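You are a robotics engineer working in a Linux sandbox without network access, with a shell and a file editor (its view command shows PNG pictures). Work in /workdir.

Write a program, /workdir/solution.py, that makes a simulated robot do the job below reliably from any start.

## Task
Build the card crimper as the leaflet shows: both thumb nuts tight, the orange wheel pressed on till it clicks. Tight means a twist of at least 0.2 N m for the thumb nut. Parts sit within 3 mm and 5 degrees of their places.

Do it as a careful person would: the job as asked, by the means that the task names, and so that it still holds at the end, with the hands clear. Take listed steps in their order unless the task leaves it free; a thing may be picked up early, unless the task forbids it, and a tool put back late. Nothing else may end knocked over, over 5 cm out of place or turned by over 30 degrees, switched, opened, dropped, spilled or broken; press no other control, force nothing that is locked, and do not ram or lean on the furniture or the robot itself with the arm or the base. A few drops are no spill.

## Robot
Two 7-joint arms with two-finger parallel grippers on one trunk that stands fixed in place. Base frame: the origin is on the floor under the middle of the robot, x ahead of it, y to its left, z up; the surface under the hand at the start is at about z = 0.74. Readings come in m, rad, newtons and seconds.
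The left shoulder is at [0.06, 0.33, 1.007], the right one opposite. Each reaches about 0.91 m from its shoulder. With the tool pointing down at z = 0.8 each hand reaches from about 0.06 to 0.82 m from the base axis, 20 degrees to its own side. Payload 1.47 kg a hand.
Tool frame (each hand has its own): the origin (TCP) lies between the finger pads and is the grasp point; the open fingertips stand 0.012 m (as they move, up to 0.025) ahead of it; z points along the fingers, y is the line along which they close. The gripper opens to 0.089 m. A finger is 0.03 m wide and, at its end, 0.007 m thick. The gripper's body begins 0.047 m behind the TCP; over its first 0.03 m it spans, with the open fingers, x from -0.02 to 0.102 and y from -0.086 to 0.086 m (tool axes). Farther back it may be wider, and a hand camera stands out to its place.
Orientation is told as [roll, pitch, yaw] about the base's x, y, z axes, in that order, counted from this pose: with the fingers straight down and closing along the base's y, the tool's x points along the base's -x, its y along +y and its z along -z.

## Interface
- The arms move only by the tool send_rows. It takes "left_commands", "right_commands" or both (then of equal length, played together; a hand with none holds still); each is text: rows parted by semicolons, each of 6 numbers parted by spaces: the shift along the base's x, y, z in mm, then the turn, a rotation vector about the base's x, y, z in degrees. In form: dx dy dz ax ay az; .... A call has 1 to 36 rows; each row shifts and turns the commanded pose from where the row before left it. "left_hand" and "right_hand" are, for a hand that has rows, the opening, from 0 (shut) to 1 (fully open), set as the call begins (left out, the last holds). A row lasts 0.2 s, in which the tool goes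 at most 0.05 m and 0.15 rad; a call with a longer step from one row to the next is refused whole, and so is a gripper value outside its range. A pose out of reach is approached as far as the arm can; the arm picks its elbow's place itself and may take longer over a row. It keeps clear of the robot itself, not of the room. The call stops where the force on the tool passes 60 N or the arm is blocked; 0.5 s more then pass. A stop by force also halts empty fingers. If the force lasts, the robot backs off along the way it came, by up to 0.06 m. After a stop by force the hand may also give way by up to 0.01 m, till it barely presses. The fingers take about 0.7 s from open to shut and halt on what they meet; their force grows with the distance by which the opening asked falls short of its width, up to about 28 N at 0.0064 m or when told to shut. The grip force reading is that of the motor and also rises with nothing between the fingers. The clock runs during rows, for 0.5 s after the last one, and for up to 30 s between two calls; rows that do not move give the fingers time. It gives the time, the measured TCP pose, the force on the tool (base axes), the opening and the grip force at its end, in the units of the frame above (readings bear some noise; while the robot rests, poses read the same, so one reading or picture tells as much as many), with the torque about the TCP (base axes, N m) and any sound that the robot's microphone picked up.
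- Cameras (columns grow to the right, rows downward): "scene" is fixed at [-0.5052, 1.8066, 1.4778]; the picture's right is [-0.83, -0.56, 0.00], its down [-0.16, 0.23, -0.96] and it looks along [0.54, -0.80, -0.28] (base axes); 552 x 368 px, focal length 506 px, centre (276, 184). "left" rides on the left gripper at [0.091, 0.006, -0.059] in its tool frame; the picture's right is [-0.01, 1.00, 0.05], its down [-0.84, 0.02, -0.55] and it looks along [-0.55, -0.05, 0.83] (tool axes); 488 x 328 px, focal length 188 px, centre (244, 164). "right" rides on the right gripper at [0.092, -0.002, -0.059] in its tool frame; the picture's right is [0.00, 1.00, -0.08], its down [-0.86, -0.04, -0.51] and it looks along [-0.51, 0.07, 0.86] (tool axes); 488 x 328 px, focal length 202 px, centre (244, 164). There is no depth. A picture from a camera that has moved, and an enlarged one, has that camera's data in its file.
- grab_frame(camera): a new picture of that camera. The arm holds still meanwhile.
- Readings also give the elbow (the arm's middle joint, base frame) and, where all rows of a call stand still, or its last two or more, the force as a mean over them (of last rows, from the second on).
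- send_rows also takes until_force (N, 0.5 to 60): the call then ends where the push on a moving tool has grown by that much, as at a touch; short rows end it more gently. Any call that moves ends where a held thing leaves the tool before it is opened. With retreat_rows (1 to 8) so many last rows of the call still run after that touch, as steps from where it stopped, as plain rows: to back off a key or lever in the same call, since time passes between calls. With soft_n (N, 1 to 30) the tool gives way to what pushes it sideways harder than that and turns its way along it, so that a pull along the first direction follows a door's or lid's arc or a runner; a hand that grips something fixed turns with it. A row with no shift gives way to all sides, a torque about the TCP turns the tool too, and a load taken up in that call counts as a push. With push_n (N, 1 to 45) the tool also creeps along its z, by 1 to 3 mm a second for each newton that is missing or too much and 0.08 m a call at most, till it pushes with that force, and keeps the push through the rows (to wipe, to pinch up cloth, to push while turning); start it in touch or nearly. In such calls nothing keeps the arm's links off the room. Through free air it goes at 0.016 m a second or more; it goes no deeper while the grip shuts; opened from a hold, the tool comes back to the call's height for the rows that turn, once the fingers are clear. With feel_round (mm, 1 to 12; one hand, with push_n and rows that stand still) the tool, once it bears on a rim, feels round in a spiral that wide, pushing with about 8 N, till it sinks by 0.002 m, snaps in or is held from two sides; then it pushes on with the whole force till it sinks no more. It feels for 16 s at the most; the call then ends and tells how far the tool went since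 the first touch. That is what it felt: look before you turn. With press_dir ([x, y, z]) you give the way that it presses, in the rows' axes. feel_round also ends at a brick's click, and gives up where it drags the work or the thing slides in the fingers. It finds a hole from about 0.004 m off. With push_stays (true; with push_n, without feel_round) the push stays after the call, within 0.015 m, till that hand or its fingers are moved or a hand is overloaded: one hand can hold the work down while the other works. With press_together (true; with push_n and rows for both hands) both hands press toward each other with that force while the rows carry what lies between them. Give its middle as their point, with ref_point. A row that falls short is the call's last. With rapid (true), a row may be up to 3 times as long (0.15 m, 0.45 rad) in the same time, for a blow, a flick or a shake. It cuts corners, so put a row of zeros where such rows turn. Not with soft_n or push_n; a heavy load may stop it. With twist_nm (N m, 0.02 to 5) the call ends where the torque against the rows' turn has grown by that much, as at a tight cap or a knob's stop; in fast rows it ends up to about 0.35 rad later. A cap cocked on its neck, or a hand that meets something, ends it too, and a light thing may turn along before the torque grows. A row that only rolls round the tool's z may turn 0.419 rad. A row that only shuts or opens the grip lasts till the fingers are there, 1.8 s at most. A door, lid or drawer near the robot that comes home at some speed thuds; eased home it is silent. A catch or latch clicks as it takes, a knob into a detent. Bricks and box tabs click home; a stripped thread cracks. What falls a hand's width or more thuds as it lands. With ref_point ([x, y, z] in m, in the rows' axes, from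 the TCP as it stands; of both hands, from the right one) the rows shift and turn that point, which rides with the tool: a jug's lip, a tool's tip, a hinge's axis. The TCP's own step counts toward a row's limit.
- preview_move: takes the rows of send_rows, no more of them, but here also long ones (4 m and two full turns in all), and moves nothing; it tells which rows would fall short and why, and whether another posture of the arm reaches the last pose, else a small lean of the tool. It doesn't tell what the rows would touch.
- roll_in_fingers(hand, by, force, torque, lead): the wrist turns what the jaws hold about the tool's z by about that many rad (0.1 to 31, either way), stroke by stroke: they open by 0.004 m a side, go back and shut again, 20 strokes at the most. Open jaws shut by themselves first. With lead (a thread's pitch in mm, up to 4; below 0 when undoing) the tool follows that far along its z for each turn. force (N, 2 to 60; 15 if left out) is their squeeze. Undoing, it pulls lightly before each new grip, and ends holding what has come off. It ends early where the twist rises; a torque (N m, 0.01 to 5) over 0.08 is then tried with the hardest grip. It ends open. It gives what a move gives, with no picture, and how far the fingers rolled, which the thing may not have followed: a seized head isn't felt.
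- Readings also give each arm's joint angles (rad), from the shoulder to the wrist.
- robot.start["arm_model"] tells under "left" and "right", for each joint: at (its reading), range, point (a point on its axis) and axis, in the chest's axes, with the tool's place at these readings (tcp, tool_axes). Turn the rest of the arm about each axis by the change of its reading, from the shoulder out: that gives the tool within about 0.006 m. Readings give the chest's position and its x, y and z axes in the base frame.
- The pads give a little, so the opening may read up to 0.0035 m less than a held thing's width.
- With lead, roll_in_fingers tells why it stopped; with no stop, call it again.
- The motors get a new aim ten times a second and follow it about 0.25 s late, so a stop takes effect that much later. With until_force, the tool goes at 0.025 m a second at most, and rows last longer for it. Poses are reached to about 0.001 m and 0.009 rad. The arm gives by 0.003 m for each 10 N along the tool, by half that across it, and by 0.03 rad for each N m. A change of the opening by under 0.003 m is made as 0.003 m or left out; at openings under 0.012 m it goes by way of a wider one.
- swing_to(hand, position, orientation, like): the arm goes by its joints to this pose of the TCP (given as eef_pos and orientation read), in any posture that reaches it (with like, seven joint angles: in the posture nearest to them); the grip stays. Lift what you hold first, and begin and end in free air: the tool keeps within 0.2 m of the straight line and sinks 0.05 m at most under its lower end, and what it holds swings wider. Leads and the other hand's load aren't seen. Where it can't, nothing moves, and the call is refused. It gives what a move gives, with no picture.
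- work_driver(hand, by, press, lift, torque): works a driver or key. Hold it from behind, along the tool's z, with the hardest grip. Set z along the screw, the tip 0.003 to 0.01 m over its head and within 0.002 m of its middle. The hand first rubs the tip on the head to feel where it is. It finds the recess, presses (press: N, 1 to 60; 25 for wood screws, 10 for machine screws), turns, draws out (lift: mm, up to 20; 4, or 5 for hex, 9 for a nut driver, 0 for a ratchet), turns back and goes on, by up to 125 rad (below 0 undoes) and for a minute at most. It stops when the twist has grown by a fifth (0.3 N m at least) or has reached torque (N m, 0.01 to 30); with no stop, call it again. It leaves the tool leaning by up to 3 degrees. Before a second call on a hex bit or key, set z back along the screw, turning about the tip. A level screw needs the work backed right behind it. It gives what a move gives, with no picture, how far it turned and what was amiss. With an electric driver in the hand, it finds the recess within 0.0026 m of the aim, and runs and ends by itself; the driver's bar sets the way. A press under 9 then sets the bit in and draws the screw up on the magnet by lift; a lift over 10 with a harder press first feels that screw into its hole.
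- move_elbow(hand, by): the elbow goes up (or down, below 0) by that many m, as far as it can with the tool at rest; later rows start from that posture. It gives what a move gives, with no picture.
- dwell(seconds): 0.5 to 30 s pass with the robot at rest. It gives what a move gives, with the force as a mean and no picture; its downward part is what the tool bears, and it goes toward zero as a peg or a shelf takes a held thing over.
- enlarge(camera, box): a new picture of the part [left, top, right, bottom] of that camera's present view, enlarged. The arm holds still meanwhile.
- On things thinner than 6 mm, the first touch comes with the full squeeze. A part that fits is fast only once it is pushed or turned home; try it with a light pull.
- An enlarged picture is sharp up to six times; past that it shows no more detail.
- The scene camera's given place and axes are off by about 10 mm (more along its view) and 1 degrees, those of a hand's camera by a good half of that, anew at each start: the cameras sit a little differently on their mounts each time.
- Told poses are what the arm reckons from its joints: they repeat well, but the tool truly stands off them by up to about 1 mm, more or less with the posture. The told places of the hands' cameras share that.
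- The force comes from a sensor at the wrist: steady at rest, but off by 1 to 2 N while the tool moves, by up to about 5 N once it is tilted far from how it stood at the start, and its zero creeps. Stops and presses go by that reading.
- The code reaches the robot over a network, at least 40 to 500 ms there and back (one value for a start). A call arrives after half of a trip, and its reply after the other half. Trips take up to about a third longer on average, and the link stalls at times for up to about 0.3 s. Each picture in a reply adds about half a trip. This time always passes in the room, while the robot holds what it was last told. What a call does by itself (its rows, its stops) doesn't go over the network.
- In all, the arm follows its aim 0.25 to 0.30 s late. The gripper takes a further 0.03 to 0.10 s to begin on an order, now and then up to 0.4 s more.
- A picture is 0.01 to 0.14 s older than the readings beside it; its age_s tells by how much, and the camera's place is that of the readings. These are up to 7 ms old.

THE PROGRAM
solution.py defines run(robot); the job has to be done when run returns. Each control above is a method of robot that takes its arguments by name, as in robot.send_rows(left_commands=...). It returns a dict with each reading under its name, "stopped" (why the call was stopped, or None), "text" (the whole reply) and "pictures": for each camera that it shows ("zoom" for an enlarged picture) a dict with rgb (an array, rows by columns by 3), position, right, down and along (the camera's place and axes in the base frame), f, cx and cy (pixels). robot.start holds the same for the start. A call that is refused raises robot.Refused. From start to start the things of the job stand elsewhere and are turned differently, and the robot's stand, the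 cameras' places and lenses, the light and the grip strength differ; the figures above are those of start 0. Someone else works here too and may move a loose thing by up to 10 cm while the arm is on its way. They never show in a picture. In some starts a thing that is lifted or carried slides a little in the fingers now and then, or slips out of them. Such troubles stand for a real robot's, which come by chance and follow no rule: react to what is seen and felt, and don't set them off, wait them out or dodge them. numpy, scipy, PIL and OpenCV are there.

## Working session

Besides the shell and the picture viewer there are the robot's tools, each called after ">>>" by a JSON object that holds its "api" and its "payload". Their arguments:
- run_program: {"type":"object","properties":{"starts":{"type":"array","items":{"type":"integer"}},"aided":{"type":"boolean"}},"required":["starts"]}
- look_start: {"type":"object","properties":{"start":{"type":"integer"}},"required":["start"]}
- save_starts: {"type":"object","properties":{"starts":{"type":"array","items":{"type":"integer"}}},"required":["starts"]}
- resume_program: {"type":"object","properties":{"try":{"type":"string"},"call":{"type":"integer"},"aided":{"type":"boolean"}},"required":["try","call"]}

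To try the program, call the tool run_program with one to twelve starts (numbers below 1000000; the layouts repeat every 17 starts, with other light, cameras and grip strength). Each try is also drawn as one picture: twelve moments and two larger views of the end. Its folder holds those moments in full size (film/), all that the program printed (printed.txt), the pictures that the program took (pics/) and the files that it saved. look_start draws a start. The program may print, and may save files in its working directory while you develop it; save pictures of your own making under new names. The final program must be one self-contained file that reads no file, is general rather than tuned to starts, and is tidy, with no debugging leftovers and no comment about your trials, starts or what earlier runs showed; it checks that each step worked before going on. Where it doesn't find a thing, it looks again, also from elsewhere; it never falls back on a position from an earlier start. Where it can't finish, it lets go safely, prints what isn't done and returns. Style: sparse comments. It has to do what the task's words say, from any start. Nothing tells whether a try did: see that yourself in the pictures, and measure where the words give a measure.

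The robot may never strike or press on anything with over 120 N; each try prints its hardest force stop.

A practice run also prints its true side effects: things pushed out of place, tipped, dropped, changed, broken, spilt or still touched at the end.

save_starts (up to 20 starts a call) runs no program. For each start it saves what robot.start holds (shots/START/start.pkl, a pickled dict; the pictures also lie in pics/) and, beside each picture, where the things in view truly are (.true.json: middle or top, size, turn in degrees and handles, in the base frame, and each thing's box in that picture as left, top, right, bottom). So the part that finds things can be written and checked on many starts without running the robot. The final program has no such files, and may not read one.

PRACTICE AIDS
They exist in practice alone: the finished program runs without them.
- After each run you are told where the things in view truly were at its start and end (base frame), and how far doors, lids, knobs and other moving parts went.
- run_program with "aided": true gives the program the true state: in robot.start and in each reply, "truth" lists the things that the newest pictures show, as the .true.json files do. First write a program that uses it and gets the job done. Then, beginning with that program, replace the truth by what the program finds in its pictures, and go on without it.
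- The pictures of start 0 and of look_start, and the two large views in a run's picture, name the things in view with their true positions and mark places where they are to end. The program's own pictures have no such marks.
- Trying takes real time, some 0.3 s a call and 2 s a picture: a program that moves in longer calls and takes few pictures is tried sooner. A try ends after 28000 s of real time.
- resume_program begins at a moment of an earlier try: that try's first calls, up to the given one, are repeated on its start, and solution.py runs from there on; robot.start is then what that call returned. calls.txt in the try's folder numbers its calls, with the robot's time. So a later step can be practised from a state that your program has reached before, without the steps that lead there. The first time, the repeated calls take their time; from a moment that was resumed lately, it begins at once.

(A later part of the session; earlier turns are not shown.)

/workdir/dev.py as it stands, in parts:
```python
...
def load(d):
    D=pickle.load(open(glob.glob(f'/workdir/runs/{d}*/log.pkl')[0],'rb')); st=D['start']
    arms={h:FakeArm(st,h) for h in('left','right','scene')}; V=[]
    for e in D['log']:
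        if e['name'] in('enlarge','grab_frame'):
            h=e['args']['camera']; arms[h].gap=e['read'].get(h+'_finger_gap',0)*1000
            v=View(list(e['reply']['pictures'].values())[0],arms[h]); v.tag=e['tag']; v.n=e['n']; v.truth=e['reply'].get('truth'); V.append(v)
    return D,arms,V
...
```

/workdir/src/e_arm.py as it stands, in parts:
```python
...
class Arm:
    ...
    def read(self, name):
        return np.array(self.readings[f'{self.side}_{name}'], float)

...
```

```bash
cd /workdir && cat src/a_geom.py src/b_parts.py
```

```text
"""Builds the card crimper. Lengths are in mm, angles in degrees, poses are 4x4 matrices."""
import itertools

import cv2
import numpy as np
from scipy import ndimage
from scipy.spatial import ConvexHull
from scipy.spatial.transform import Rotation

norm = np.linalg.norm
X, Y, Z = np.eye(3)


class Failed(Exception):
    """A step did not work."""


# ---------------------------------------------------------------- poses

def shift(x=0.0, y=0.0, z=0.0):
    T = np.eye(4)
    T[:3, 3] = x, y, z
    return T


def turn(vector):
    T = np.eye(4)
    T[:3, :3] = cv2.Rodrigues(np.radians(np.asarray(vector, float)))[0]
    return T


def rotvec(T):
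    return Rotation.from_matrix(T[:3, :3]).as_rotvec(degrees=True)


def inv(T):
    return np.linalg.inv(T)


def apply(T, points):
    return np.asarray(points, float) @ T[:3, :3].T + T[:3, 3]


def unit(v):
    return v / np.maximum(norm(v, axis=-1, keepdims=True), 1e-12)


def frame(origin, z, y):
    """Pose with exactly this z axis and nearly this y axis."""
    T = shift(*origin)
    z = unit(np.asarray(z, float))
    x = unit(np.cross(y, z))
    T[:3, :3] = np.c_[x, np.cross(z, x), z]
    return T


def nudged(T, step):
    """T shifted by step[:3] and turned about its own origin by step[3:6], in the outer axes."""
    out = turn(step[3:6]) @ T
    out[:3, 3] = T[:3, 3] + step[:3]
    return out


def between(A, B):
    return np.r_[B[:3, 3] - A[:3, 3], rotvec(B @ inv(A))]


def heading(v):
    return np.degrees(np.arctan2(v[1], v[0]))


def angle(a, b):
    return np.degrees(np.arccos(np.clip(unit(a) @ unit(b), -1, 1)))


def wrap(a):
    return (a + 180) % 360 - 180


# ---------------------------------------------------------------- shapes

class Convex:
    """Convex hull of some points, with its planes and creases."""

    def __init__(self, points):
        self.points = np.asarray(points, float)
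        hull = ConvexHull(self.points)
        normals = hull.equations[:, :3]
        self.planes = hull.equations[np.unique(hull.equations.round(5) + 0.0, axis=0, return_index=True)[1]]
        self.facets = self.points[hull.simplices], normals
        creases = {}
        for i, k in itertools.product(range(len(normals)), range(3)):
            j = hull.neighbors[i, k]
            if normals[i] @ normals[j] < 0.9999:
                creases[tuple(sorted(np.delete(hull.simplices[i], k)))] = normals[i], normals[j]
        self.creases = [(self.points[a], self.points[b], *creases[a, b]) for a, b in sorted(creases)]

    def distance(self, points):
        return (points @ self.planes[:, :3].T + self.planes[:, 3]).max(-1)

    def hides(self, points, eye, margin):
        start = points @ self.planes[:, :3].T + self.planes[:, 3] - margin
        slope = self.planes[:, :3] @ eye + self.planes[:, 3] - margin - start
        t = -start / np.where(np.abs(slope) < 1e-9, 1e-9, slope)
        first = np.where(slope < -1e-9, t, 0).max(1).clip(0, None)
        return first < np.where(slope >= -1e-9, t, 1).min(1).clip(None, 1)


def box(x, y, z):
    spans = [s if np.ndim(s) else (-s, s) for s in (x, y, z)]
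    return np.array(list(itertools.product(*spans)), float)


def lathe(profile, x=0.0, y=0.0, sides=24, along_x=False):
    """Points of a turned body; the profile lists (radius, height)."""
    a = np.arange(sides) * 2 * np.pi / sides
    points = np.vstack([np.c_[x + r * np.cos(a), y + r * np.sin(a), np.full(sides, h)] for r, h in profile])
    return points[:, [2, 0, 1]] if along_x else points


class Shape:
    """A union of convex pieces, with points along its edges and over its skin."""

    def __init__(self, pieces, holes=(), scale=1.0, step=2.0):
        self.pieces = [Convex(p * scale) for p in pieces]
        rows = []
        for index, piece in enumerate(self.pieces):
            for a, b, n1, n2 in piece.creases:
                count = max(1, int(norm(b - a) / scale / step + 0.437))
                rows += [np.r_[a + (b - a) * (k + 0.5) / count, unit(b - a), n1, n2, index] for k in range(count)]
        rows = np.array(rows)
        p, n1, n2 = rows[:, :3], rows[:, 6:9], rows[:, 9:12]
        seam = self.distance(p + 0.05 * (n1 + n2)) < 0
        for a, b in ((n1, n2), (n2, n1)):
            onward = unit(b - a * (a * b).sum(1, keepdims=True))
            seam |= self.distance(p + 0.2 * onward - 0.01 * a) < 0
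        rows = list(rows[~seam])
        for x, y, z, radius, up in holes:
            for a in np.arange(16) * np.pi / 8:
                c, s = np.cos(a), np.sin(a)
                rows.append(np.r_[scale * np.array([x + radius * c, y + radius * s, z]), -s, c, 0, up * Z, up * Z, -1])
        rows = np.array(rows)
        self.edge, self.tangent, self.n1, self.n2 = (rows[:, k:k + 3] for k in (0, 3, 6, 9))
        self.owner = rows[:, 12].astype(int)
        self.sharp = ((self.n1 * self.n2).sum(1) < 0.8) | (self.owner < 0)
        self.corners = np.vstack([piece.points for piece in self.pieces])
        self.low, self.high = self.corners.min(0), self.corners.max(0)
        self.middle = (self.low + self.high) / 2
        self.radius = norm(self.high - self.middle)
        self.skin, self.skin_normal = self.scatter(400)

    def scatter(self, count):
        triangles, normals = (np.vstack([piece.facets[k] for piece in self.pieces]) for k in (0, 1))
        area = norm(np.cross(triangles[:, 1] - triangles[:, 0], triangles[:, 2] - triangles[:, 0]), axis=1)
        chosen = np.searchsorted(np.cumsum(area), (np.arange(count) + 0.5) / count * area.sum())
        mix = np.random.default_rng(0).dirichlet(np.ones(3), count)
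        points = np.einsum('ij,ijk->ik', mix, triangles[chosen])
        outer = self.distance(points + 0.1 * normals[chosen]) > 0
        return points[outer], normals[chosen][outer]

    def distance(self, points):
        return np.min([piece.distance(points) for piece in self.pieces], axis=0)

    def hides(self, points, eye, margin=-0.03):
        return np.any([piece.hides(points, eye, margin) for piece in self.pieces], axis=0)

    def edges_seen(self, eye):
        f1, f2 = (((eye - self.edge) * n).sum(1) > 0 for n in (self.n1, self.n2))
        index = np.flatnonzero((f1 != f2) | (f1 & self.sharp))
        return index[~self.hides(self.edge[index], eye)]


# ---------------------------------------------------------------- the kit, at its middle size
# The crimper's x runs along the rollers toward the wheel, its y toward the rods, its z up from the table.

SIDES = (-1, 1)


def pin(x, y, top):
    return lathe([(2.85, 10), (2.85, top - 2.5), (1.6, top)], x, y, 16)


def axle(radius, start, end):
    return lathe([(radius, start), (radius, end)], along_x=True)


def prong(side):
    return np.vstack([box(8, (6.4 * side, 32 * side), (0, 81)), box(8, (8.4 * side, 32 * side), (1, 84))])


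ROLLER = [axle(13.5, -43, 43), axle(7.9, -46.2, 46.2), axle(5.95, -66, 66)]
PIECES = {
    'base': [box(79.4, 74.4, (0.5, 9.6))]
            + [lathe([(2.85, 10), (2.85, 117), (2.05, 118)], 55 * a, 22) for a in SIDES]
            + [pin(55 * a, -22, 25.5) for a in SIDES] + [pin(30 * a, 53.3 * b, 21.3) for a in SIDES for b in SIDES],
    'cheek': [box(8, 6.4, (0, 23.6)), prong(-1), prong(1)],
    'drive roller': ROLLER + [axle(3.95, 0, 82)],
    'red roller': ROLLER,
    'block': [box(8.45, 6, (0, 23.5))] + [box((8.45 * a, 11.25 * a), 9.9, (3.3, 23.5)) for a in SIDES],
    'feed table': [box(43.8, 15.8, (34.6, 40.3))] + [box((20 * a, 40 * a), 13.8, (0, 34.6)) for a in SIDES],
    'top bar': [box(68, 23, (0, 8))],
    'nut': [lathe([(14, 6), (14, 17)], sides=12), lathe([(8, 0), (8, 6)], sides=16)],
    'wheel': [lathe([(21, 8), (21, 22), (18, 25)], sides=16), lathe([(11, 0), (11, 8)], sides=16)],
    'board': [box(105, 120, (0, 9))],
    'cradles': [box((50 * a, 62 * a), 15, (-20, 4)) for a in SIDES],
}
HOLES = {
    'cheek': [(0, 22 * a, z, 3.25, up) for a in SIDES for z, up in ((84, 1), (0, -1))],
    'top bar': [(55 * a, 11, z, 3.2, up) for a in SIDES for z, up in ((8, 1), (0, -1))],
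    'nut': [(0, 0, 17, 3.25, 1), (0, 0, 0, 3.25, -1)],
}


def kit_shapes(scale):
    return {kind: Shape(pieces, HOLES.get(kind, ()), scale, max(1.0, np.ptp(pieces[0], axis=0).max() / 50))
            for kind, pieces in PIECES.items()}


# ---------------------------------------------------------------- the gripper

def slab(x, y, z, corner):
    return np.vstack([box(x - corner, y, z), box(x, y, (z[0] + corner, z[1] - corner))])


FINGERTIP = [slab(15.8, (2, 7), (-39, 0), 1.4), slab(14.55, (0.05, 2), (-38, -0.4), 1.7), box(5.4, (7, 14.7), (-39, -8))]
PAD = Shape(FINGERTIP, step=1.0)
FINGER = Shape(FINGERTIP + [np.vstack([box(12, (4, 19), (-50, -38)), box(12, (6, 41), (-85, -62))])], step=3.0)
PALM = Shape([np.vstack([box(20, 48, (-77, -47)), box(38, 50, (-150, -100))]), box((-57, -30), 18, (-125, -85)),
              box((80, 112), 16, (-84, -47)), np.vstack([box((90, 100), 5, (-80, -70)), box((30, 40), 5, (-135, -120))]),
              lathe([(42, -290), (42, -150)], sides=12)], step=8.0)


def tip(gap):
    """How far the fingertips stand ahead of the TCP."""
    return np.sqrt(55 ** 2 - (gap / 2 - 9) ** 2) - 31.1


def finger_poses(gap):
    return [turn(a * Z) @ shift(0, gap / 2, tip(gap)) for a in (0, 180)]
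```

```bash
cd /workdir && cat src/c_view.py src/d_find.py
```

```text
# ---------------------------------------------------------------- pictures

def above(value, level, width):
    return np.clip(0.5 + (value - level) / (2 * width), 0, 1)


# Membership from r = log(red / green), b = log(blue / green) and g = log(green), all relative to the table's grey.
COLOURS = {
    'teal': lambda r, b, g: above(-r, 0.26, 0.06) * above(-b, -0.14, 0.04),
    'purple': lambda r, b, g: above(r + b, 0.26, 0.08) * above(b, 0.02, 0.06) * above(r, 0.03, 0.04) * above(-r, -0.6, 0.1),
    'brass': lambda r, b, g: above(-b, 0.56, 0.1) * above(-r - 0.22 * b, -0.27, 0.06),
    'orange': lambda r, b, g: above(r, 0.38, 0.06) * above(-b, 0.45, 0.1),
    'red': lambda r, b, g: above(r + 0.5 * b, 0.45, 0.12),
    'black': lambda r, b, g: above(-g, 0.4, 0.15) * above(b, -0.3, 0.1) * above(-abs(r), -0.2, 0.06),
    'cream': lambda r, b, g: above(r - b, 0.08, 0.04) * above(b - r, -0.34, 0.06) * above(g, 0.15, 0.15),
    'wood': lambda r, b, g: above(r - b, 0.28, 0.06) * above(r, 0.05, 0.04) * above(-b, 0.12, 0.05),
    'steel': lambda r, b, g: above(-abs(r - b), -0.3, 0.1) * above(g, -0.6, 0.2),
    'white': lambda r, b, g: above(-abs(r) - abs(b), -0.16, 0.05) * above(g, 0.3, 0.08),
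    'cloth': lambda r, b, g: above(-r, 0.07, 0.03) * above(r, -0.28, 0.04) * above(-b, 0.06, 0.03),
}


class View:
    """A picture of a hand's camera, with the tool's pose at that moment."""

    def __init__(self, picture, arm):
        self.arm, self.gap = arm, arm.gap
        self.tool = camera_pose(picture) @ inv(arm.told_mount)
        self.rgb = np.asarray(picture['rgb'], np.uint8)
        self.f, self.centre = picture['f'], np.array([picture['cx'], picture['cy']]) - 0.5
        self.size = np.array(self.rgb.shape[1::-1])
        self.tone = cv2.GaussianBlur(self.rgb.astype(np.float32), (0, 0), 0.7)
        self.cache = {}

    @property
    def pose(self):
        return self.tool @ self.arm.mount

    def pixels(self, local):
        return local[..., :2] / np.maximum(local[..., 2:], 1.0) * self.f + self.centre

    def project(self, points):
        return self.pixels(apply(inv(self.pose), points))

    def inside(self, pixels, margin=2):
        return np.all((pixels >= margin) & (pixels <= self.size - 1 - margin), axis=-1)

    def cast(self, pixels, height):
        """Where the rays of these pixels meet a level plane."""
        pose = self.pose
        pixels = np.atleast_2d(pixels)
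        rays = np.c_[(pixels - self.centre) / self.f, np.ones(len(pixels))] @ pose[:3, :3].T
        return pose[:3, 3] + rays * (height - pose[2, 3]) / np.minimum(rays[:, 2:], -1e-3)

    def colour(self, name):
        if name not in self.cache:
            r, g, b = np.moveaxis(np.log((self.tone + 10) / (self.arm.grey + 10)), 2, 0)
            self.cache[name] = (COLOURS[name](r - g, b - g, g) * self.clear()).astype(np.float32)
        return self.cache[name]

    def fingers(self):
        return [(FINGER, inv(self.arm.mount) @ pose, 1.0) for pose in finger_poses(self.gap)]

    def cover(self, screens):
        mask = np.zeros(self.rgb.shape[:2], np.uint8)
        for shape, local, *_ in screens:
            for piece in shape.pieces:
                points = apply(local, piece.points)
                if points[:, 2].min() > 2:
                    cv2.fillConvexPoly(mask, cv2.convexHull(np.round(self.pixels(points)).astype(np.int32)), 1)
        return mask

    def clear(self):
        """1 where the hand's own fingers are not in the way."""
        if 'clear' not in self.cache:
            self.cache['clear'] = 1 - cv2.dilate(self.cover(self.fingers()), np.ones((7, 7))).astype(np.float32)
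        return self.cache['clear']

    def steps(self, pixels, normals, reach):
        """Strength of the picture's edges across each point, at every half pixel within reach."""
        offsets = np.arange(-2 * reach - 2, 2 * reach + 3) / 2
        line = pixels[:, None] + offsets[:, None] * normals[:, None]
        side = (normals[:, ::-1] * [1, -1])[:, None]
        tones = sum(sample(self.tone, line + k * side) for k in (-1.5, 0, 1.5)) / 3
        return offsets[1:-1], norm(tones[:, 2:] - tones[:, :-2], axis=2) / (tones.mean((1, 2))[:, None] + 25)

    def nearest_edges(self, pixels, normals, reach):
        offsets, strength = self.steps(pixels, normals, int(np.ceil(reach)))
        before, here, after = strength[:, :-2], strength[:, 1:-1], strength[:, 2:]
        peak = here * ((here >= before) & (here > after))
        best = (np.sqrt(peak) * np.exp(-(offsets[1:-1] / reach) ** 2)).argmax(1)
        rows = np.arange(len(best))
        a, b, c = before[rows, best], here[rows, best], after[rows, best]
        fine = np.clip(0.25 * (c - a) / np.maximum(2 * b - a - c, 1e-6), -0.25, 0.25)
        return offsets[1:-1][best] + fine, np.clip((peak[rows, best] - 0.015) / 0.05, 0, 1)


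def camera_pose(picture):
    T = shift(*np.array(picture['position']) * 1000)
    T[:3, :3] = Rotation.from_matrix(np.c_[picture['right'], picture['down'], picture['along']]).as_matrix()
    return T


def sample(image, pixels):
    grid = np.clip(pixels, -5, 9999).astype(np.float32)
    return cv2.remap(image, grid, None, cv2.INTER_LINEAR, borderMode=cv2.BORDER_REPLICATE)


def outline(view, shape, local, screens):
    """Visible edge points of a shape; its pose and those of the screens are in the camera's frame."""
    index = shape.edges_seen(inv(local)[:3, 3])
    points = apply(local, shape.edge[index])
    pixels = view.pixels(points)
    along = view.pixels(points + 0.1 * shape.tangent[index] @ local[:3, :3].T) - pixels
    keep = view.inside(pixels, 3) & (points[:, 2] > 15) & (norm(along, axis=1) * points[:, 2] > 0.02 * view.f)
    for other, pose, margin in screens:
        back = inv(pose)
        keep[keep] = ~other.hides(apply(back, points[keep]), back[:3, 3], margin)
    return index[keep], pixels[keep], unit(along[keep])[:, ::-1] * [1, -1]


def support(view, shape, local, screens):
    """For each visible edge point of the shape: its index, and how well an edge of the picture bears it out."""
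    index, pixels, normals = outline(view, shape, local, screens)
    if not len(index):
        return index, np.zeros(0)
    miss, weight = view.nearest_edges(pixels, normals, 2)
    slack = max(0.9, 0.35 * view.f / norm(apply(local, shape.middle)))
    return index, weight * np.exp(-0.5 * (miss / slack) ** 2)


def fit_edges(scene, spread, reaches, start=None):
    """Finds the x for which scene(x), a list of (view, shape, local pose, screens), lies on the pictures' edges."""
    spread = np.asarray(spread, float)
    x = np.zeros(len(spread)) if start is None else np.array(start, float)
    free = np.flatnonzero(spread > 0)
    for reach in reaches:
        items = scene(x)
        varied = [scene(x + 1e-3 * np.eye(len(x))[k]) for k in free]
        slopes, misses, weights = [], [], []
        for i, (view, shape, local, screens) in enumerate(items):
            index, pixels, normals = outline(view, shape, local, screens)
            if len(index):
                miss, weight = view.nearest_edges(pixels, normals, reach)
                moved = [view.pixels(apply(v[i][2], v[i][1].edge[index])) for v in varied]
                slopes.append(((np.array(moved) - pixels) * normals).sum(2).T / 1e-3)
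                misses.append(miss)
                weights.append(weight)
        if not slopes:
            break
        J, miss, weight = np.vstack(slopes), np.concatenate(misses), np.concatenate(weights)
        prior = (1.0 + 0.5 * reach) ** 2 / spread[free] ** 2
        step = np.zeros(len(free))
        for width in np.array([0.8, 0.5, 0.35, 0.25]) * max(reach, 2.0):
            w = weight / (1 + ((miss - J @ step) / width) ** 2) ** 2
            step = np.linalg.solve(J.T @ (J * w[:, None]) + np.diag(prior), J.T @ (w * miss) - prior * x[free])
        x[free] += step
    return x


# ---------------------------------------------------------------- finding things

def table_grey(view, height):
    spots = view.project([(x, y, height) for x in range(260, 480, 10) for y in range(-300, 300, 10)])
    return np.median(sample(view.tone, spots[None, view.inside(spots)])[0], axis=0)


def patches(view, colour, height, smallest=60):
    """Outlines of the patches of a colour, cast onto a level plane."""
    mask = cv2.morphologyEx((view.colour(colour) > 0.5).astype(np.uint8), cv2.MORPH_CLOSE, np.ones((3, 3)))
    mask = cv2.morphologyEx(mask, cv2.MORPH_OPEN, cv2.getStructuringElement(cv2.MORPH_ELLIPSE, (9, 9)))
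    contours = cv2.findContours(mask, cv2.RETR_EXTERNAL, cv2.CHAIN_APPROX_NONE)[0]
    return [view.cast(c[:, 0], height)[:, :2].astype(np.float32) for c in contours if cv2.contourArea(c) > smallest]


def spot_base(view, table):
    """Rough pose of the teal plate, up to a quarter turn."""
    for patch in sorted(patches(view, 'teal', table + 10), key=cv2.contourArea, reverse=True):
        centre, size, yaw = cv2.minAreaRect(patch)
        if 115 < min(size) and max(size) < 210 and cv2.contourArea(patch) > 0.6 * size[0] * size[1]:
            return shift(*centre, table) @ turn(yaw * Z)
    return None


def rod_support(items):
    """The worst view's support of the plate, and the mean support of the rods and pins."""
    found = [(item[1].owner[index] == 0, score) for item in items for index, score in [support(*item)]]
    return (min(score[plate].sum() / max(plate.sum(), 20) for plate, score in found),
            np.mean([score[~plate].sum() / max((~plate).sum(), 20) for plate, score in found]))


def calibrate(base_views, finger_views, base, scale, quarters):
    """Fits the base's pose, the kit's scale and the true mounts of the cameras."""
    arms = list({view.arm.side: view.arm for view in base_views}.values())
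    shape = Shape(PIECES['base'], step=3.0)

    def state(x, start):
        mounts = {arm: nudged(arm.told_mount, x[7 + 6 * i:13 + 6 * i]) for i, arm in enumerate(arms)}
        return nudged(start, x[:6]), scale + x[6] / 100, mounts

    def scene(x, start, with_fingers=False):
        pose, s, mounts = state(x, start)
        items = [(v, shape, inv(v.tool @ mounts[v.arm]) @ pose @ np.diag([s, s, s, 1]), []) for v in base_views]
        return items + [(v, PAD, inv(mounts[v.arm]) @ finger, []) for v in finger_views * with_fingers
                        for finger in finger_poses(v.gap)]

    spread = [8, 8, 6, 0, 0, 3, 4] + [6, 6, 6, 0.6, 0.6, 0.6] * len(arms)
    known = np.concatenate([np.zeros(7)] + [between(arm.told_mount, arm.mount) for arm in arms])
    fits = []
    for quarter in quarters:
        start = base @ turn(90 * quarter * Z)
        x = fit_edges(lambda x: scene(x, start), spread, (28, 20, 14, 10, 7, 5, 3, 2), known)
        fits.append((sum(rod_support(scene(x, start))), x, start))
    _, x, start = max(fits, key=lambda fit: fit[0])
    x = fit_edges(lambda x: scene(x, start, True), spread, (20, 14, 10, 7, 5, 3, 2, 2), x)
    return (*state(x, start), rod_support(scene(x, start)))
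```

```bash
cd /workdir && cat src/e_arm.py src/g_job.py src/x_log.py t2.py dev.py mont.py
```

```text
# ---------------------------------------------------------------- arms

DOWN = np.diag([-1.0, 1.0, -1.0, 1.0])
OPEN = 88.9


def upright_tool(position, yaw):
    return shift(*position) @ turn(yaw * Z) @ DOWN


def lean_and_yaw(tool):
    axis = -tool[:3, 2]
    lean = unit(np.cross(Z, axis)) * angle(Z, axis)
    return lean, heading((turn(-lean) @ tool @ DOWN)[:3, 0])


def glide(start, goal, stride, swing=5.0, laps=0, eased=False):
    """Poses from start to goal, one for each row."""
    (lean0, yaw0), (lean1, yaw1) = lean_and_yaw(start), lean_and_yaw(goal)
    way, spin = goal[:3, 3] - start[:3, 3], wrap(yaw1 - yaw0) + 360 * laps
    count = int(max(norm(way) / stride, (abs(spin) + norm(lean1 - lean0)) / swing)) + 1
    pace = np.r_[0.3, 0.65, np.ones(count - 1), 0.65, 0.3] if eased and count > 1 else np.ones(count)
    return [shift(*start[:3, 3] + t * way) @ turn(lean0 + t * (lean1 - lean0)) @ turn((yaw0 + t * spin) * Z) @ DOWN
            for t in np.cumsum(pace) / pace.sum()]


class Arm:
    def __init__(self, robot, side, readings):
        self.robot, self.side, self.readings = robot, side, readings
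        self.sign = 1 if side == 'left' else -1
        model = robot.start['arm_model'][side]
        chest = shift(*np.array(readings['chest position']) * 1000)
        self.points, self.axes = apply(chest, np.array(model['point']) * 1000), unit(np.array(model['axis']))
        self.zero, self.limits = np.array(model['at']), np.array(model['range'])
        self.tcp = chest @ frame(np.array(model['tcp']) * 1000, model['tool_axes'][2], model['tool_axes'][1])
        self.aim = self.pose
        self.told_mount = inv(self.pose) @ camera_pose(robot.start['pictures'][side])
        self.mount, self.grey = self.told_mount, None

    def read(self, name):
        return np.array(self.readings[f'{self.side}_{name}'], float)

    @property
    def pose(self):
        T = shift(*self.read('eef_pos') * 1000)
        T[:3, :3] = Rotation.from_euler('xyz', self.read('orientation')).as_matrix()
        return T @ DOWN

    @property
    def gap(self):
        return float(self.read('finger_gap')) * 1000

    @property
    def joints(self):
        return self.read('joint angles')

    def call(self, control, **arguments):
        reply = getattr(self.robot, control)(**arguments)
        self.readings.update(reply)
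        return reply

    def chain(self, joints):
        T, points, axes = np.eye(4), [], []
        for point, axis, change in zip(self.points, self.axes, np.degrees(joints - self.zero)):
            points.append(apply(T, point))
            axes.append(T[:3, :3] @ axis)
            hinge = turn(axis * change)
            hinge[:3, 3] = point - hinge[:3, :3] @ point
            T = T @ hinge
        return T @ self.tcp, np.array(points), np.array(axes)

    def solve(self, goal, joints, rounds):
        """Joint angles near the given ones that reach the goal with the elbow up, and what is left of the way."""
        for _ in range(rounds):
            tool, points, axes = self.chain(joints)
            miss = between(tool, goal) * np.repeat([1 / 300, np.pi / 180], 3)
            J = np.c_[np.cross(axes, tool[:3, 3] - points) / 300, axes].T
            back = J.T @ inv(J @ J.T + 1e-3 * np.eye(6))
            rise = np.r_[np.cross(axes[:3], points[3] - points[:3])[:, 2] / 300, np.zeros(4)]
            step = back @ (miss - J @ rise) + rise
            joints = joints + step / max(1.0, norm(step) / 0.6)
            joints[:6] = np.clip(joints[:6], self.limits[:6, 0] + 0.1, self.limits[:6, 1] - 0.1)
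            joints[3] = max(joints[3], 0.6)
        return joints, norm(between(self.chain(joints)[0], goal))

    def foresee(self, goal, start=None, joints=None):
        """The better way round to the goal: laps, the joints there, and the wrist's room in rad (below 0: no reach)."""
        start, joints = (self.aim, self.joints) if start is None else (start, joints)
        for pose in glide(start, goal, 120, 30):
            joints = self.solve(pose, joints, 1)[0]
        joints, miss = self.solve(goal, joints, 6)
        laps = int(np.round(joints[6] / (2 * np.pi)))
        joints[6] -= 2 * np.pi * laps
        return -laps * self.sign, joints, self.limits[6, 1] - abs(joints[6]) if miss < 3 else -miss

    def send(self, poses, gap=None, rest=0, **options):
        """Plays the poses as rows. Returns why they were stopped, or None."""
        poses = list(poses)
        poses += [poses[-1] if poses else self.aim] * rest
        if gap is not None:
            options[f'{self.side}_hand'] = float(np.clip(gap / OPEN, 0, 1))
        for first in range(0, len(poses), 36):
            rows = []
            for pose in poses[first:first + 36]:
                rows.append(np.round(between(self.aim, pose), 1) + 0.0)
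                self.aim = nudged(self.aim, rows[-1])
            text = '; '.join(' '.join(f'{v:.1f}' for v in row) for row in rows)
            reply = self.call('send_rows', **{f'{self.side}_commands': text}, **options)
            stopped = reply['stopped'] or ('out of reach' if 'out of reach' in reply['text'] else None)
            if stopped or 'push_n' in options or 'soft_n' in options:
                self.aim = self.pose
            if stopped:
                return stopped
        return None

    def move(self, goal, stride=35.0, rest=0, gap=None):
        """A move through free air."""
        laps = self.foresee(goal)[0] if norm(between(self.aim, goal) / np.repeat([150, 15], 3)) > 1 else 0
        stopped = self.send(glide(self.aim, goal, stride, 8.2, laps, eased=True), gap, rest)
        if stopped and norm(between(self.pose, goal)) > 5:
            raise Failed(f'the {self.side} arm did not arrive: {stopped}')
        if rest:
            self.aim = nudged(self.aim, 0.25 * between(self.aim, self.pose))

    def swing(self, goal):
        like = self.foresee(goal, joints=np.array([0, -0.3, 0, 2.2, 0, 1.2, 0]), start=goal)[1]
        self.call('swing_to', hand=self.side, position=(goal[:3, 3] / 1000).tolist(), like=like.tolist(),
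                  orientation=Rotation.from_matrix((goal @ DOWN)[:3, :3]).as_euler('xyz').tolist())
        self.aim = self.pose

    def vantage(self, target, yaw, distance, lowest, slant=28.0):
        """A reachable pose from which the camera sees the target, leaning toward the shoulder if need be."""
        sight = self.mount[:3, 3] + distance * (turn(-slant * Y)[:3, 2])
        outward = unit((target - self.points[0]) * [1, 1, 0])
        for lean in range(0, 50, 6):
            for spin in (0, 20, -20):
                pose = shift(*target) @ turn(lean * np.cross(outward, Z)) @ turn((yaw + spin) * Z) @ DOWN @ shift(*-sight)
                pose[2, 3] = max(pose[2, 3], lowest)
                if self.foresee(shift(*10 * outward) @ pose)[2] > 0.25:
                    return pose
        raise Failed('no place to look from')

    def grip(self, gap, rest=4):
        self.send([], gap, rest)

    def look(self, points=None, limit=4.0):
        """A picture, enlarged round these points."""
        if points is None:
            return View(self.robot.grab_frame(camera=self.side)['pictures'][self.side], self)
        full = self.robot.start['pictures'][self.side]
        size = np.array(full['rgb'].shape[1::-1], float)
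        local = apply(inv(self.pose @ self.mount), points)
        pixels = np.clip(local[:, :2] / np.maximum(local[:, 2:], 1) * full['f'] + [full['cx'], full['cy']], 0, size)
        extent = np.ceil(size * np.clip(((np.ptp(pixels, axis=0) + 12) / size).max(), 1 / limit, 1))
        if extent[0] > 0.93 * size[0]:
            return self.look()
        corner = np.clip(np.round((pixels.min(0) + pixels.max(0) - extent) / 2), 0, size - extent)
        reply = self.robot.enlarge(camera=self.side, box=[int(v) for v in (*corner, *corner + extent)])
        return View(reply['pictures']['zoom'], self)


# ---------------------------------------------------------------- the workbench

class Bench:
    def __init__(self, robot):
        self.robot = robot
        readings = dict(robot.start)
        self.left, self.right = Arm(robot, 'left', readings), Arm(robot, 'right', readings)
        self.table, self.scale, self.base = 740.0, 1.0, None

    def rest_pose(self, arm):
        return upright_tool((330, 400 * arm.sign, self.table + 270), 80 * arm.sign)

    def park(self, arm):
        arm.move(self.rest_pose(arm), gap=OPEN)

    def measure_up(self):
        for arm in (self.left, self.right):
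            arm.swing(self.rest_pose(arm))
        base_views, finger_views = [], []
        for arm in (self.left, self.right):
            self.robot.tag = 'over'
            arm.move(upright_tool((440, 90 * arm.sign, self.table + 300), 5 * arm.sign), rest=2)
            view = arm.look()
            arm.grey = table_grey(view, self.table)
            first = self.base is None
            if first:
                self.base = spot_base(view, self.table)
            self.robot.tag = 'finger'
            arm.move(shift(350, 60 * arm.sign, self.table + 160) @ turn(20 * arm.sign * Z) @ turn(22 * Y) @ DOWN, rest=2, gap=36)
            finger_views.append(arm.look(apply(arm.pose, box(20, 36, (-16, 34)))))
            self.robot.tag = 'base'
            bounds = apply(self.base, np.vstack([box(95, 95, (0, 10)), box(65, 65, (0, 130))]))
            for yaw, distance, slant in ((0, 330, 32), (45, 230, 27), (105, 240, 25)):
                arm.move(arm.vantage(self.base[:3, 3] + 30 * Z, yaw * arm.sign, distance, self.table + 185, slant), rest=2, gap=OPEN)
                base_views.append(arm.look(bounds))
            self.base, self.scale, mounts, quality = calibrate(base_views, finger_views, self.base, self.scale, range(4 if first else 1))
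            for hand, mount in mounts.items():
                hand.mount = mount
            self.table = self.base[2, 3]
            print('calib', self.base[:3, 3], heading(self.base[:3, 0]), self.scale, quality, [between(h.told_mount, h.mount) for h in mounts], arm.joints)
            self.robot.tag = 'survey'
            self.survey_views(arm)
            self.park(arm)

    def survey_views(self, arm):
        middle = self.base[:3, 3] + (50, 265 * arm.sign, 20)
        views = []
        for yaw in (45, -40):
            arm.move(arm.vantage(middle, yaw * arm.sign, 400, self.table + 200, 30), rest=2)
            print(arm.joints)
            for part in SIDES:
                views.append(arm.look(middle + (0, 95 * part, 0) + lathe([(150, -20), (130, 60)], sides=12)))
        return views


import pickle, time, sys
np.set_printoptions(precision=2, suppress=True, linewidth=200)
class Logged:
    def __init__(s, robot, verbose=False):
        s.r=robot; s.start=robot.start; s.Refused=robot.Refused; s.n=0; s.log=[]; s.tag=''; s.last=dict(robot.start); s.verbose=verbose
    def __getattr__(s, name):
        def f(**a):
            r=getattr(s.r,name)(**a); s.n+=1
            s.last.update({k:v for k,v in r.items() if k!='pictures'})
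            s.log.append(dict(n=s.n,name=name,args=a,tag=s.tag,reply=r,read={k:v for k,v in s.last.items() if k not in('pictures','text','arm_model')}))
            extra=[l for l in r['text'].split('\n') if not l.startswith(('left_','right_','chest','t:','taken')) and 'joints allow' not in l and 'times; it has' not in l]
            if extra: print(f'   [{s.n}]',name,' | '.join(extra)[:400])
            return r
        return f
    def save(s): pickle.dump(dict(start=s.start,log=s.log),open('log.pkl','wb'))
def run(robot):
    robot=Logged(robot)
    try: Bench(robot).measure_up()
    finally: robot.save()
import pickle,sys,glob,json,os,time
for _f in sorted(glob.glob('/workdir/src/[a-w]_*.py')): exec(compile(open(_f).read(),_f,'exec'))
np.set_printoptions(precision=2,suppress=True,linewidth=200)
def read_pose(r,h):
    T=shift(*np.array(r[h+'_eef_pos'])*1000); T[:3,:3]=Rotation.from_euler('xyz',r[h+'_orientation']).as_matrix()@np.diag([-1.,1,-1]); return T
class FakeArm:
    def __init__(s,start,h):
        s.side=h; s.gap=88.9
        s.told_mount=inv(read_pose(start,h))@camera_pose(start['pictures'][h]) if h!='scene' else np.eye(4)
        s.mount=s.told_mount.copy()
def draw(items,out='/tmp/m.png',cols=3,k=1.5,crop=False):
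    ims={};bb={}
    for view,shape,local,screens in items:
        if id(view) not in ims: ims[id(view)]=cv2.resize((255*(view.rgb/255.)**0.75).astype(np.uint8),None,fx=k,fy=k,interpolation=cv2.INTER_CUBIC); bb[id(view)]=[]
        if shape is None: continue
        idx,px,n=outline(view,shape,local,screens)
        for p in px:
            q=(p+0.5)*k-0.5; bb[id(view)].append(q)
            cv2.circle(ims[id(view)],(int(q[0]*16),int(q[1]*16)),8,(0,255,0),-1,cv2.LINE_AA,4)
    L=[]
    for key,i in ims.items():
        if crop and bb[key]:
            b=np.array(bb[key]); lo=np.maximum(b.min(0)-20,0).astype(int); hi=(b.max(0)+20).astype(int); i=i[lo[1]:hi[1],lo[0]:hi[0]]
        L.append(i)
    tile(L,out,cols)
def tile(L,out='/tmp/m.png',cols=3):
    h=max(i.shape[0] for i in L);w=max(i.shape[1] for i in L);cols=min(cols,len(L))
    M=np.zeros((h*((len(L)+cols-1)//cols),w*cols,3),np.uint8)
    for j,i in enumerate(L): M[(j//cols)*h:(j//cols)*h+i.shape[0],(j%cols)*w:(j%cols)*w+i.shape[1]]=i if i.ndim==3 else i[...,None]
    cv2.imwrite(out,M[...,::-1])
def load(d):
    D=pickle.load(open(glob.glob(f'/workdir/runs/{d}*/log.pkl')[0],'rb')); st=D['start']
    arms={h:FakeArm(st,h) for h in('left','right','scene')}; V=[]
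    for e in D['log']:
        if e['name'] in('enlarge','grab_frame'):
            h=e['args']['camera']; arms[h].gap=e['read'].get(h+'_finger_gap',0)*1000
            v=View(list(e['reply']['pictures'].values())[0],arms[h]); v.tag=e['tag']; v.n=e['n']; v.truth=e['reply'].get('truth'); V.append(v)
    return D,arms,V
def gam(i,g=0.7): return (255*(i/255.)**g).astype(np.uint8)
import sys
from PIL import Image
def mont(files,out,cols,scale=1):
    ims=[Image.open(f).convert('RGB') for f in files]
    w=max(i.width for i in ims);h=max(i.height for i in ims)
    w=int(w*scale);h=int(h*scale)
    rows=(len(ims)+cols-1)//cols
    M=Image.new('RGB',(w*cols,h*rows))
    for k,i in enumerate(ims):
        M.paste(i.resize((int(i.width*scale),int(i.height*scale)),Image.LANCZOS),((k%cols)*w,(k//cols)*h))
    M.save(out)
if __name__=='__main__':
    mont(sys.argv[4:],sys.argv[1],int(sys.argv[2]),float(sys.argv[3]))
```

```bash
cd /workdir && cat runs/011_start0/printed.txt; cat runs/011_start0/calls.txt | cut -c1-250; ls runs/011_start0 runs/011_start0/film runs/011_start0/pics; cat runs/011_start1/printed.txt
```

```text
calib [644.38 112.36 735.77] 104.70002137985222 1.0504022900261027 (np.float64(0.7220703866705697), np.float64(0.8251658065273205)) [array([ 2.22, -2.09, -9.53, -0.83,  0.06, -0.24])] [ 0.58  0.59 -0.28  1.36  0.16  1.22 -1.02]
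[ 0.23  0.3  -0.21  1.47  0.06  1.38 -2.34]
[ 0.53  0.43 -0.94  1.47  0.35  1.42  2.01]
calib [644.51 112.09 740.46] 104.73889154518864 1.0506193821370833 (np.float64(0.680303368969595), np.float64(0.8278615527485976)) [array([  2.37,  -2.03, -14.2 ,  -0.79,   0.04,  -0.22]), array([  3.94,   0.03, -13.45,  -0.27,   0.09,  -0.14])] [ 0.79  0.74 -0.22  1.19  0.17  1.02 -0.74]
[ 0.46  0.53 -0.07  1.13  0.04  1.49 -1.96]
[ 0.9   0.43 -0.91  1.45  0.34  1.42  2.43]
   [38] send_rows the right forearm leant on something, up to 149 N | hardest press of base, trunk or arm so far: 148 N | stops so far: 1 | stopped in row 28 (right hand): the arm was blocked (forearm on something outside); the commanded pose is now the measured one
Traceback (most recent call last):
  File "solution.py", line 693, in run
    try: Bench(robot).measure_up()
         ~~~~~~~~~~~~~~~~~~~~~~~^^
  File "solution.py", line 663, in measure_up
    self.park(arm)
    ~~~~~~~~~^^^^^
  File "solution.py", line 634, in park
    arm.move(self.rest_pose(arm), gap=OPEN)
    ~~~~~~~~^^^^^^^^^^^^^^^^^^^^^^^^^^^^^^^
  File "solution.py", line 580, in move
    raise Failed(f'the {self.side} arm did not arrive: {stopped}')
<run_path>.Failed: the right arm did not arrive: stopped in row 28 (right hand): the arm was blocked (forearm on something outside); the commanded pose is now the measured one
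1 6.0 s swing_to
2 8.8 s swing_to
3 12.6 s send_rows
4 12.8 s grab_frame
5 15.8 s send_rows
6 16.0 s enlarge
7 19.4 s send_rows
8 19.6 s enlarge
9 22.8 s send_rows
10 23.0 s enlarge
11 26.6 s send_rows
12 26.8 s enlarge
13 31.1 s send_rows
14 31.4 s enlarge
15 31.8 s enlarge
16 39.9 s send_rows
17 41.3 s send_rows
18 41.6 s enlarge
19 42.0 s enlarge
20 49.6 s send_rows
21 54.1 s send_rows
22 54.4 s grab_frame
23 57.3 s send_rows
24 57.6 s enlarge
25 61.3 s send_rows
26 61.6 s enlarge
27 64.9 s send_rows
28 65.2 s enlarge
29 68.9 s send_rows
30 69.2 s enlarge
31 73.6 s send_rows
32 73.8 s enlarge
33 74.2 s enlarge
34 82.4 s send_rows
35 83.8 s send_rows
36 84.0 s enlarge
37 84.4 s enlarge
38 93.3 s send_rows
runs/011_start0:
calls.txt
film
film.png
log.pkl
pics
printed.txt
solution.py

runs/011_start0/film:
00_0s.png
01_6s.png
02_13s.png
03_27s.png
04_32s.png
05_40s.png
06_50s.png
07_57s.png
08_65s.png
09_82s.png
10_93s.png
11_93s.png

runs/011_start0/pics:
000_left.json
000_left.png
000_right.json
000_right.png
000_scene.json
000_scene.png
006_left.json
006_left.png
008_zoom.json
008_zoom.png
011_zoom.json
011_zoom.png
013_zoom.json
013_zoom.png
016_zoom.json
016_zoom.png
018_zoom.json
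018_zoom.png
019_zoom.json
019_zoom.png
024_zoom.json
024_zoom.png
025_zoom.json
025_zoom.png
029_right.json
029_right.png
032_zoom.json
032_zoom.png
034_zoom.json
034_zoom.png
037_zoom.json
037_zoom.png
039_zoom.json
039_zoom.png
042_zoom.json
042_zoom.png
043_zoom.json
043_zoom.png
047_zoom.json
047_zoom.png
048_zoom.json
048_zoom.png
calib [656.88  16.83 741.83] -1.2841412663117273 1.0487159397395147 (np.float64(0.8133603539948293), np.float64(0.8360400897052616)) [array([ 4.39,  2.33, -0.2 , -0.06,  1.03,  0.07])] [ 0.56  0.94 -0.15  0.76  0.13  1.45 -1.21]
[ 0.33  0.38 -0.15  1.32  0.06  1.44 -2.17]
[ 0.63  0.43 -0.89  1.41  0.33  1.46  2.2 ]
calib [657.15  16.9  743.64] -1.1508211921867983 1.0498802271025416 (np.float64(0.7988313466529998), np.float64(0.7991539202354158)) [array([ 4.34,  2.18, -2.47, -0.02,  1.04, -0.06]), array([-4.01,  1.73,  1.14,  1.07,  0.84,  0.26])] [ 0.69  0.73 -0.25  1.15  0.18  1.18 -0.86]
[ 0.38  0.4  -0.13  1.28  0.05  1.46 -2.1 ]
[ 0.71  0.41 -0.91  1.44  0.33  1.45  2.24]
```

View /workdir/start0/pics/000_scene.png

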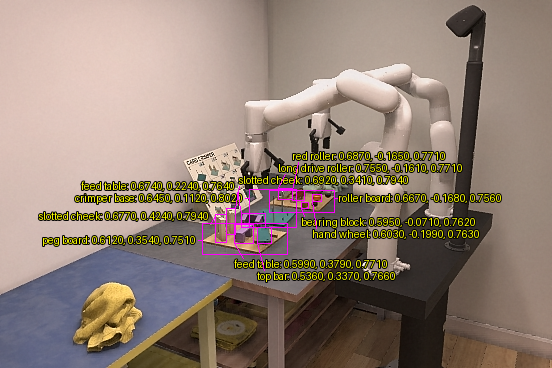

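View /workdir/runs/011_start0/film.png

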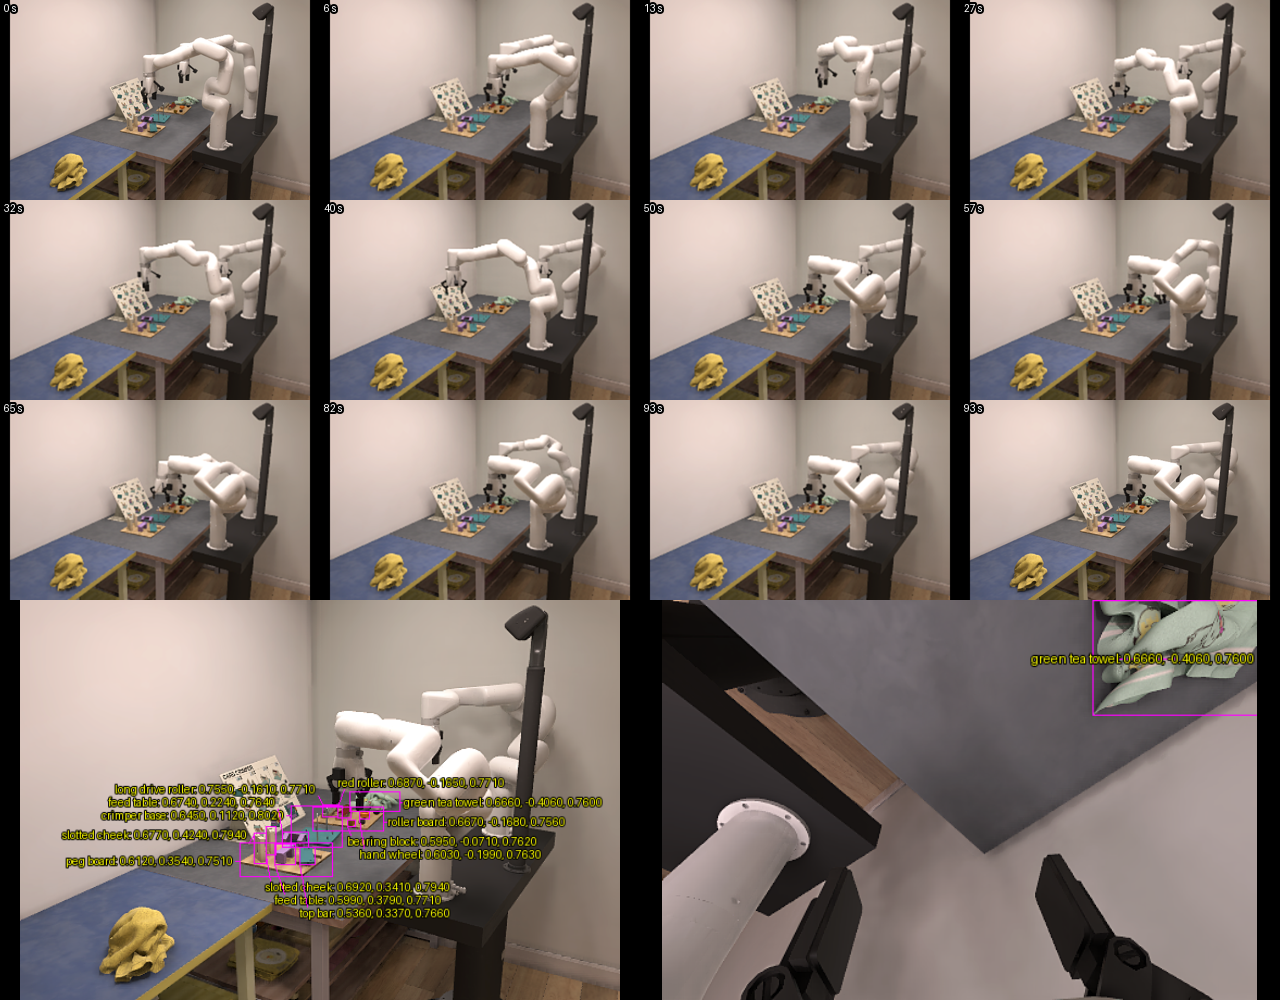

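```bash
cd /workdir && cat > /tmp/a.py <<'E'
exec(open('/workdir/dev.py').read())
D=pickle.load(open('/workdir/runs/011_start0/log.pkl','rb'))
for h in ('left','right'):
    m=D['start']['arm_model'][h]
    print(h); 
    for k in m: print(k,np.array(m[k]))
for e in D['log']:
    if e['name'] in('send_rows','swing_to'):
        h='left' if ('left_commands' in e['args'] or e['args'].get('hand')=='left') else 'right'
        r=e['reply']
        print(e['n'],h,np.array(r[h+'_eef_pos'])*1000,np.degrees(r[h+'_orientation']),np.array(r[h+'_joint angles']),np.array(r[h+'_elbow'])*1000)
print(D['log'][-1]['args'])
E
python3 /tmp/a.py
```

```text
left
at [-1.2  -0.2   0.88  2.06  0.16  1.21  2.76]
range [[-3.05  3.05]
 [-2.02  2.06]
 [-3.05  3.05]
 [-0.05  3.16]
 [-3.05  3.05]
 [-1.66  3.11]
 [-3.05  3.05]]
point [[0.06 0.33 0.  ]
 [0.06 0.33 0.  ]
 [0.04 0.28 0.29]
 [0.09 0.29 0.29]
 [0.42 0.41 0.24]
 [0.42 0.41 0.24]
 [0.49 0.44 0.15]]
axis [[ 0.    0.   -1.  ]
 [-0.93  0.36  0.  ]
 [ 0.07  0.18 -0.98]
 [-0.32  0.94  0.15]
 [-0.87 -0.35  0.35]
 [-0.38  0.93  0.  ]
 [ 0.   -0.    1.  ]]
slides [False False False False False False False]
tcp [ 0.49  0.44 -0.  ]
tool_axes [[-1.  0.  0.]
 [ 0.  1.  0.]
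 [-0.  0. -1.]]
right
at [ 0.31  0.18  0.33  1.61 -0.06  1.36 -2.5 ]
range [[-3.05  3.05]
 [-2.02  2.06]
 [-3.05  3.05]
 [-0.05  3.16]
 [-3.05  3.05]
 [-1.66  3.11]
 [-3.05  3.05]]
point [[ 0.06 -0.33  0.  ]
 [ 0.06 -0.33  0.  ]
 [ 0.11 -0.31  0.29]
 [ 0.15 -0.28  0.28]
 [ 0.43 -0.08  0.29]
 [ 0.43 -0.08  0.29]
 [ 0.49 -0.03  0.19]]
axis [[ 0.    0.    1.  ]
 [-0.31  0.95  0.  ]
 [ 0.17  0.05  0.98]
 [-0.59  0.81  0.06]
 [ 0.78  0.59 -0.2 ]
 [-0.6   0.8   0.  ]
 [ 0.    0.   -1.  ]]
slides [False False False False False False False]
tcp [ 0.49 -0.03  0.04]
tool_axes [[-1.  0.  0.]
 [ 0.  1.  0.]
 [ 0.  0. -1.]]
1 left [ 330.1  400.4 1010. ] [-0.11  0.   80.1 ] [ 0.01 -0.72 -0.21  2.51 -0.14  1.33 -1.85] [ -92.9  343.1 1261.9]
2 right [ 330.2 -399.6 1009.9] [  0.    -0.11 -79.93] [-0.01 -0.71 -0.19  2.51 -0.13  1.33 -1.87] [ -93.  -338.9 1262. ]
3 left [ 439.9   89.3 1040. ] [0.4 0.  5.1] [ 0.51 -0.1   0.05  1.94  0.    1.3  -2.49] [  79.1  316.  1304. ]
5 left [349.7  59.6 900.1] [-0.06 22.   19.88] [ 0.52  0.01  0.07  2.23  0.34  1.16 -2.38] [ 106.   299.1 1299.1]
7 left [550.  100.8 991. ] [0.   0.11 0.  ] [ 0.43  0.23  0.01  1.69 -0.    1.23 -2.7 ] [ 165.9  281.1 1281. ]
9 left [628.2  92.6 924.7] [ 0.34  0.17 44.58] [ 0.46  0.54 -0.08  1.43  0.05  1.18 -2.  ] [ 237.   248.  1231.8]
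11 left [642.2  97.9 928.9] [  0.11  -0.11 105.02] [ 0.58  0.59 -0.28  1.36  0.16  1.22 -1.02] [ 240.1  230.  1221.8]
13 left [ 621.6  299.2 1034.6] [ 0.    0.   44.92] [ 0.23  0.3  -0.21  1.47  0.06  1.38 -2.34] [ 194.9  309.9 1271.9]
16 left [ 610.4  441.2 1034.1] [ -0.06  -0.11 -42.11] [ 0.52  0.43 -0.94  1.47  0.35  1.42  1.98] [ 211.1  290.9 1259.7]
17 left [ 609.8  442.5 1033.7] [ -0.11  -0.11 -40.28] [ 0.53  0.43 -0.94  1.47  0.35  1.42  2.01] [ 211.1  290.9 1259.7]
20 left [ 330.1  400.  1005.5] [-0.17 -0.23 79.98] [ 0.88 -1.08 -0.74  2.48 -0.65  1.6  -1.3 ] [ -66.  538. 1178.]
21 right [ 440.   -90.1 1036.1] [-0.23  0.11 -5.27] [ 0.51 -0.1   0.05  1.95  0.    1.29 -2.49] [  79.  -315.9 1303.9]
23 right [349.7 -60.4 896. ] [ -0.11  21.77 -19.88] [ 0.53  0.02  0.06  2.23  0.33  1.15 -2.38] [ 107.1 -298.9 1299. ]
25 right [561.5 114.3 986.7] [ 0.17  0.11 -0.29] [ 0.68  0.81  0.1   0.81 -0.07  1.52 -2.39] [ 249.9 -170.1 1171. ]
27 right [625.4 113.1 921. ] [  5.79  -0.57 -44.98] [ 0.67  0.94 -0.01  0.8   0.01  1.31 -1.7 ] [ 269.9 -165.1 1138. ]
29 right [622.7 100.3 923. ] [   7.68    9.4  -104.34] [ 0.79  0.74 -0.22  1.19  0.17  1.02 -0.74] [ 233.  -170.9 1189.2]
31 right [ 622.7  -78.3 1034.6] [  0.     0.17 -45.09] [ 0.46  0.53 -0.07  1.13  0.04  1.49 -1.96] [ 234.1 -246.8 1232.9]
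34 right [ 613.  -217.3 1034.6] [ 0.   -0.11 42.51] [ 0.9   0.43 -0.9   1.45  0.34  1.42  2.39] [ 187.  -238.1 1259.9]
35 right [ 613.1 -217.4 1034.7] [ 0.   -0.11 40.11] [ 0.9   0.43 -0.91  1.45  0.34  1.42  2.43] [ 187.  -236.9 1259.9]
38 right [ 379.3 -355.9 1007.3] [   0.8    -1.89 -124.68] [ 1.04 -0.86 -0.8   2.38 -0.6   1.49 -0.45] [  -8.  -520.  1226.1]
{'right_commands': '-2.7 -1.8 -0.2 0.0 0.0 2.3; -6.0 -3.8 -0.5 0.0 0.0 5.1; -9.2 -5.9 -0.8 0.0 0.0 7.7; -9.1 -5.9 -0.8 0.0 0.0 7.8; -9.2 -5.9 -0.8 0.0 0.0 7.8; -9.2 -5.9 -0.8 0.0 0.0 7.7; -9.1 -5.9 -0.8 0.0 0.0 7.8; -9.2 -5.9 -0.8 0.0 0.0 7.8; -9.1 -5.9 -0.7 0.0 0.0 7.7; -9.2 -5.9 -0.8 0.0 0.0 7.8; -9.2 -5.9 -0.8 0.0 0.0 7.8; -9.1 -5.9 -0.8 0.0 0.0 7.7; -9.2 -5.9 -0.8 0.0 0.0 7.8; -9.1 -5.8 -0.8 0.0 0.0 7.8; -9.2 -5.9 -0.7 0.0 0.0 7.7; -9.2 -5.9 -0.8 0.0 0.0 7.8; -9.1 -5.9 -0.8 0.0 0.0 7.8; -9.2 -5.9 -0.8 0.0 0.0 7.7; -9.2 -5.9 -0.8 0.0 0.0 7.8; -9.1 -5.9 -0.8 0.0 0.0 7.8; -9.2 -5.9 -0.7 0.0 0.0 7.7; -9.1 -5.9 -0.8 0.0 0.0 7.8; -9.2 -5.9 -0.8 0.0 0.0 7.8; -9.2 -5.9 -0.8 0.0 0.0 7.7; -9.1 -5.9 -0.8 0.0 0.0 7.8; -9.2 -5.9 -0.8 0.0 0.0 7.8; -9.2 -5.9 -0.8 0.0 0.0 7.7; -9.1 -5.9 -0.7 0.0 0.0 7.8; -9.2 -5.9 -0.8 0.0 0.0 7.8; -9.1 -5.9 -0.8 0.0 0.0 7.7; -9.2 -5.9 -0.8 0.0 0.0 7.8; -6.0 -3.8 -0.5 0.0 0.0 5.0; -2.7 -1.8 -0.2 0.0 0.0 2.4', 'right_hand': 1.0}
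```

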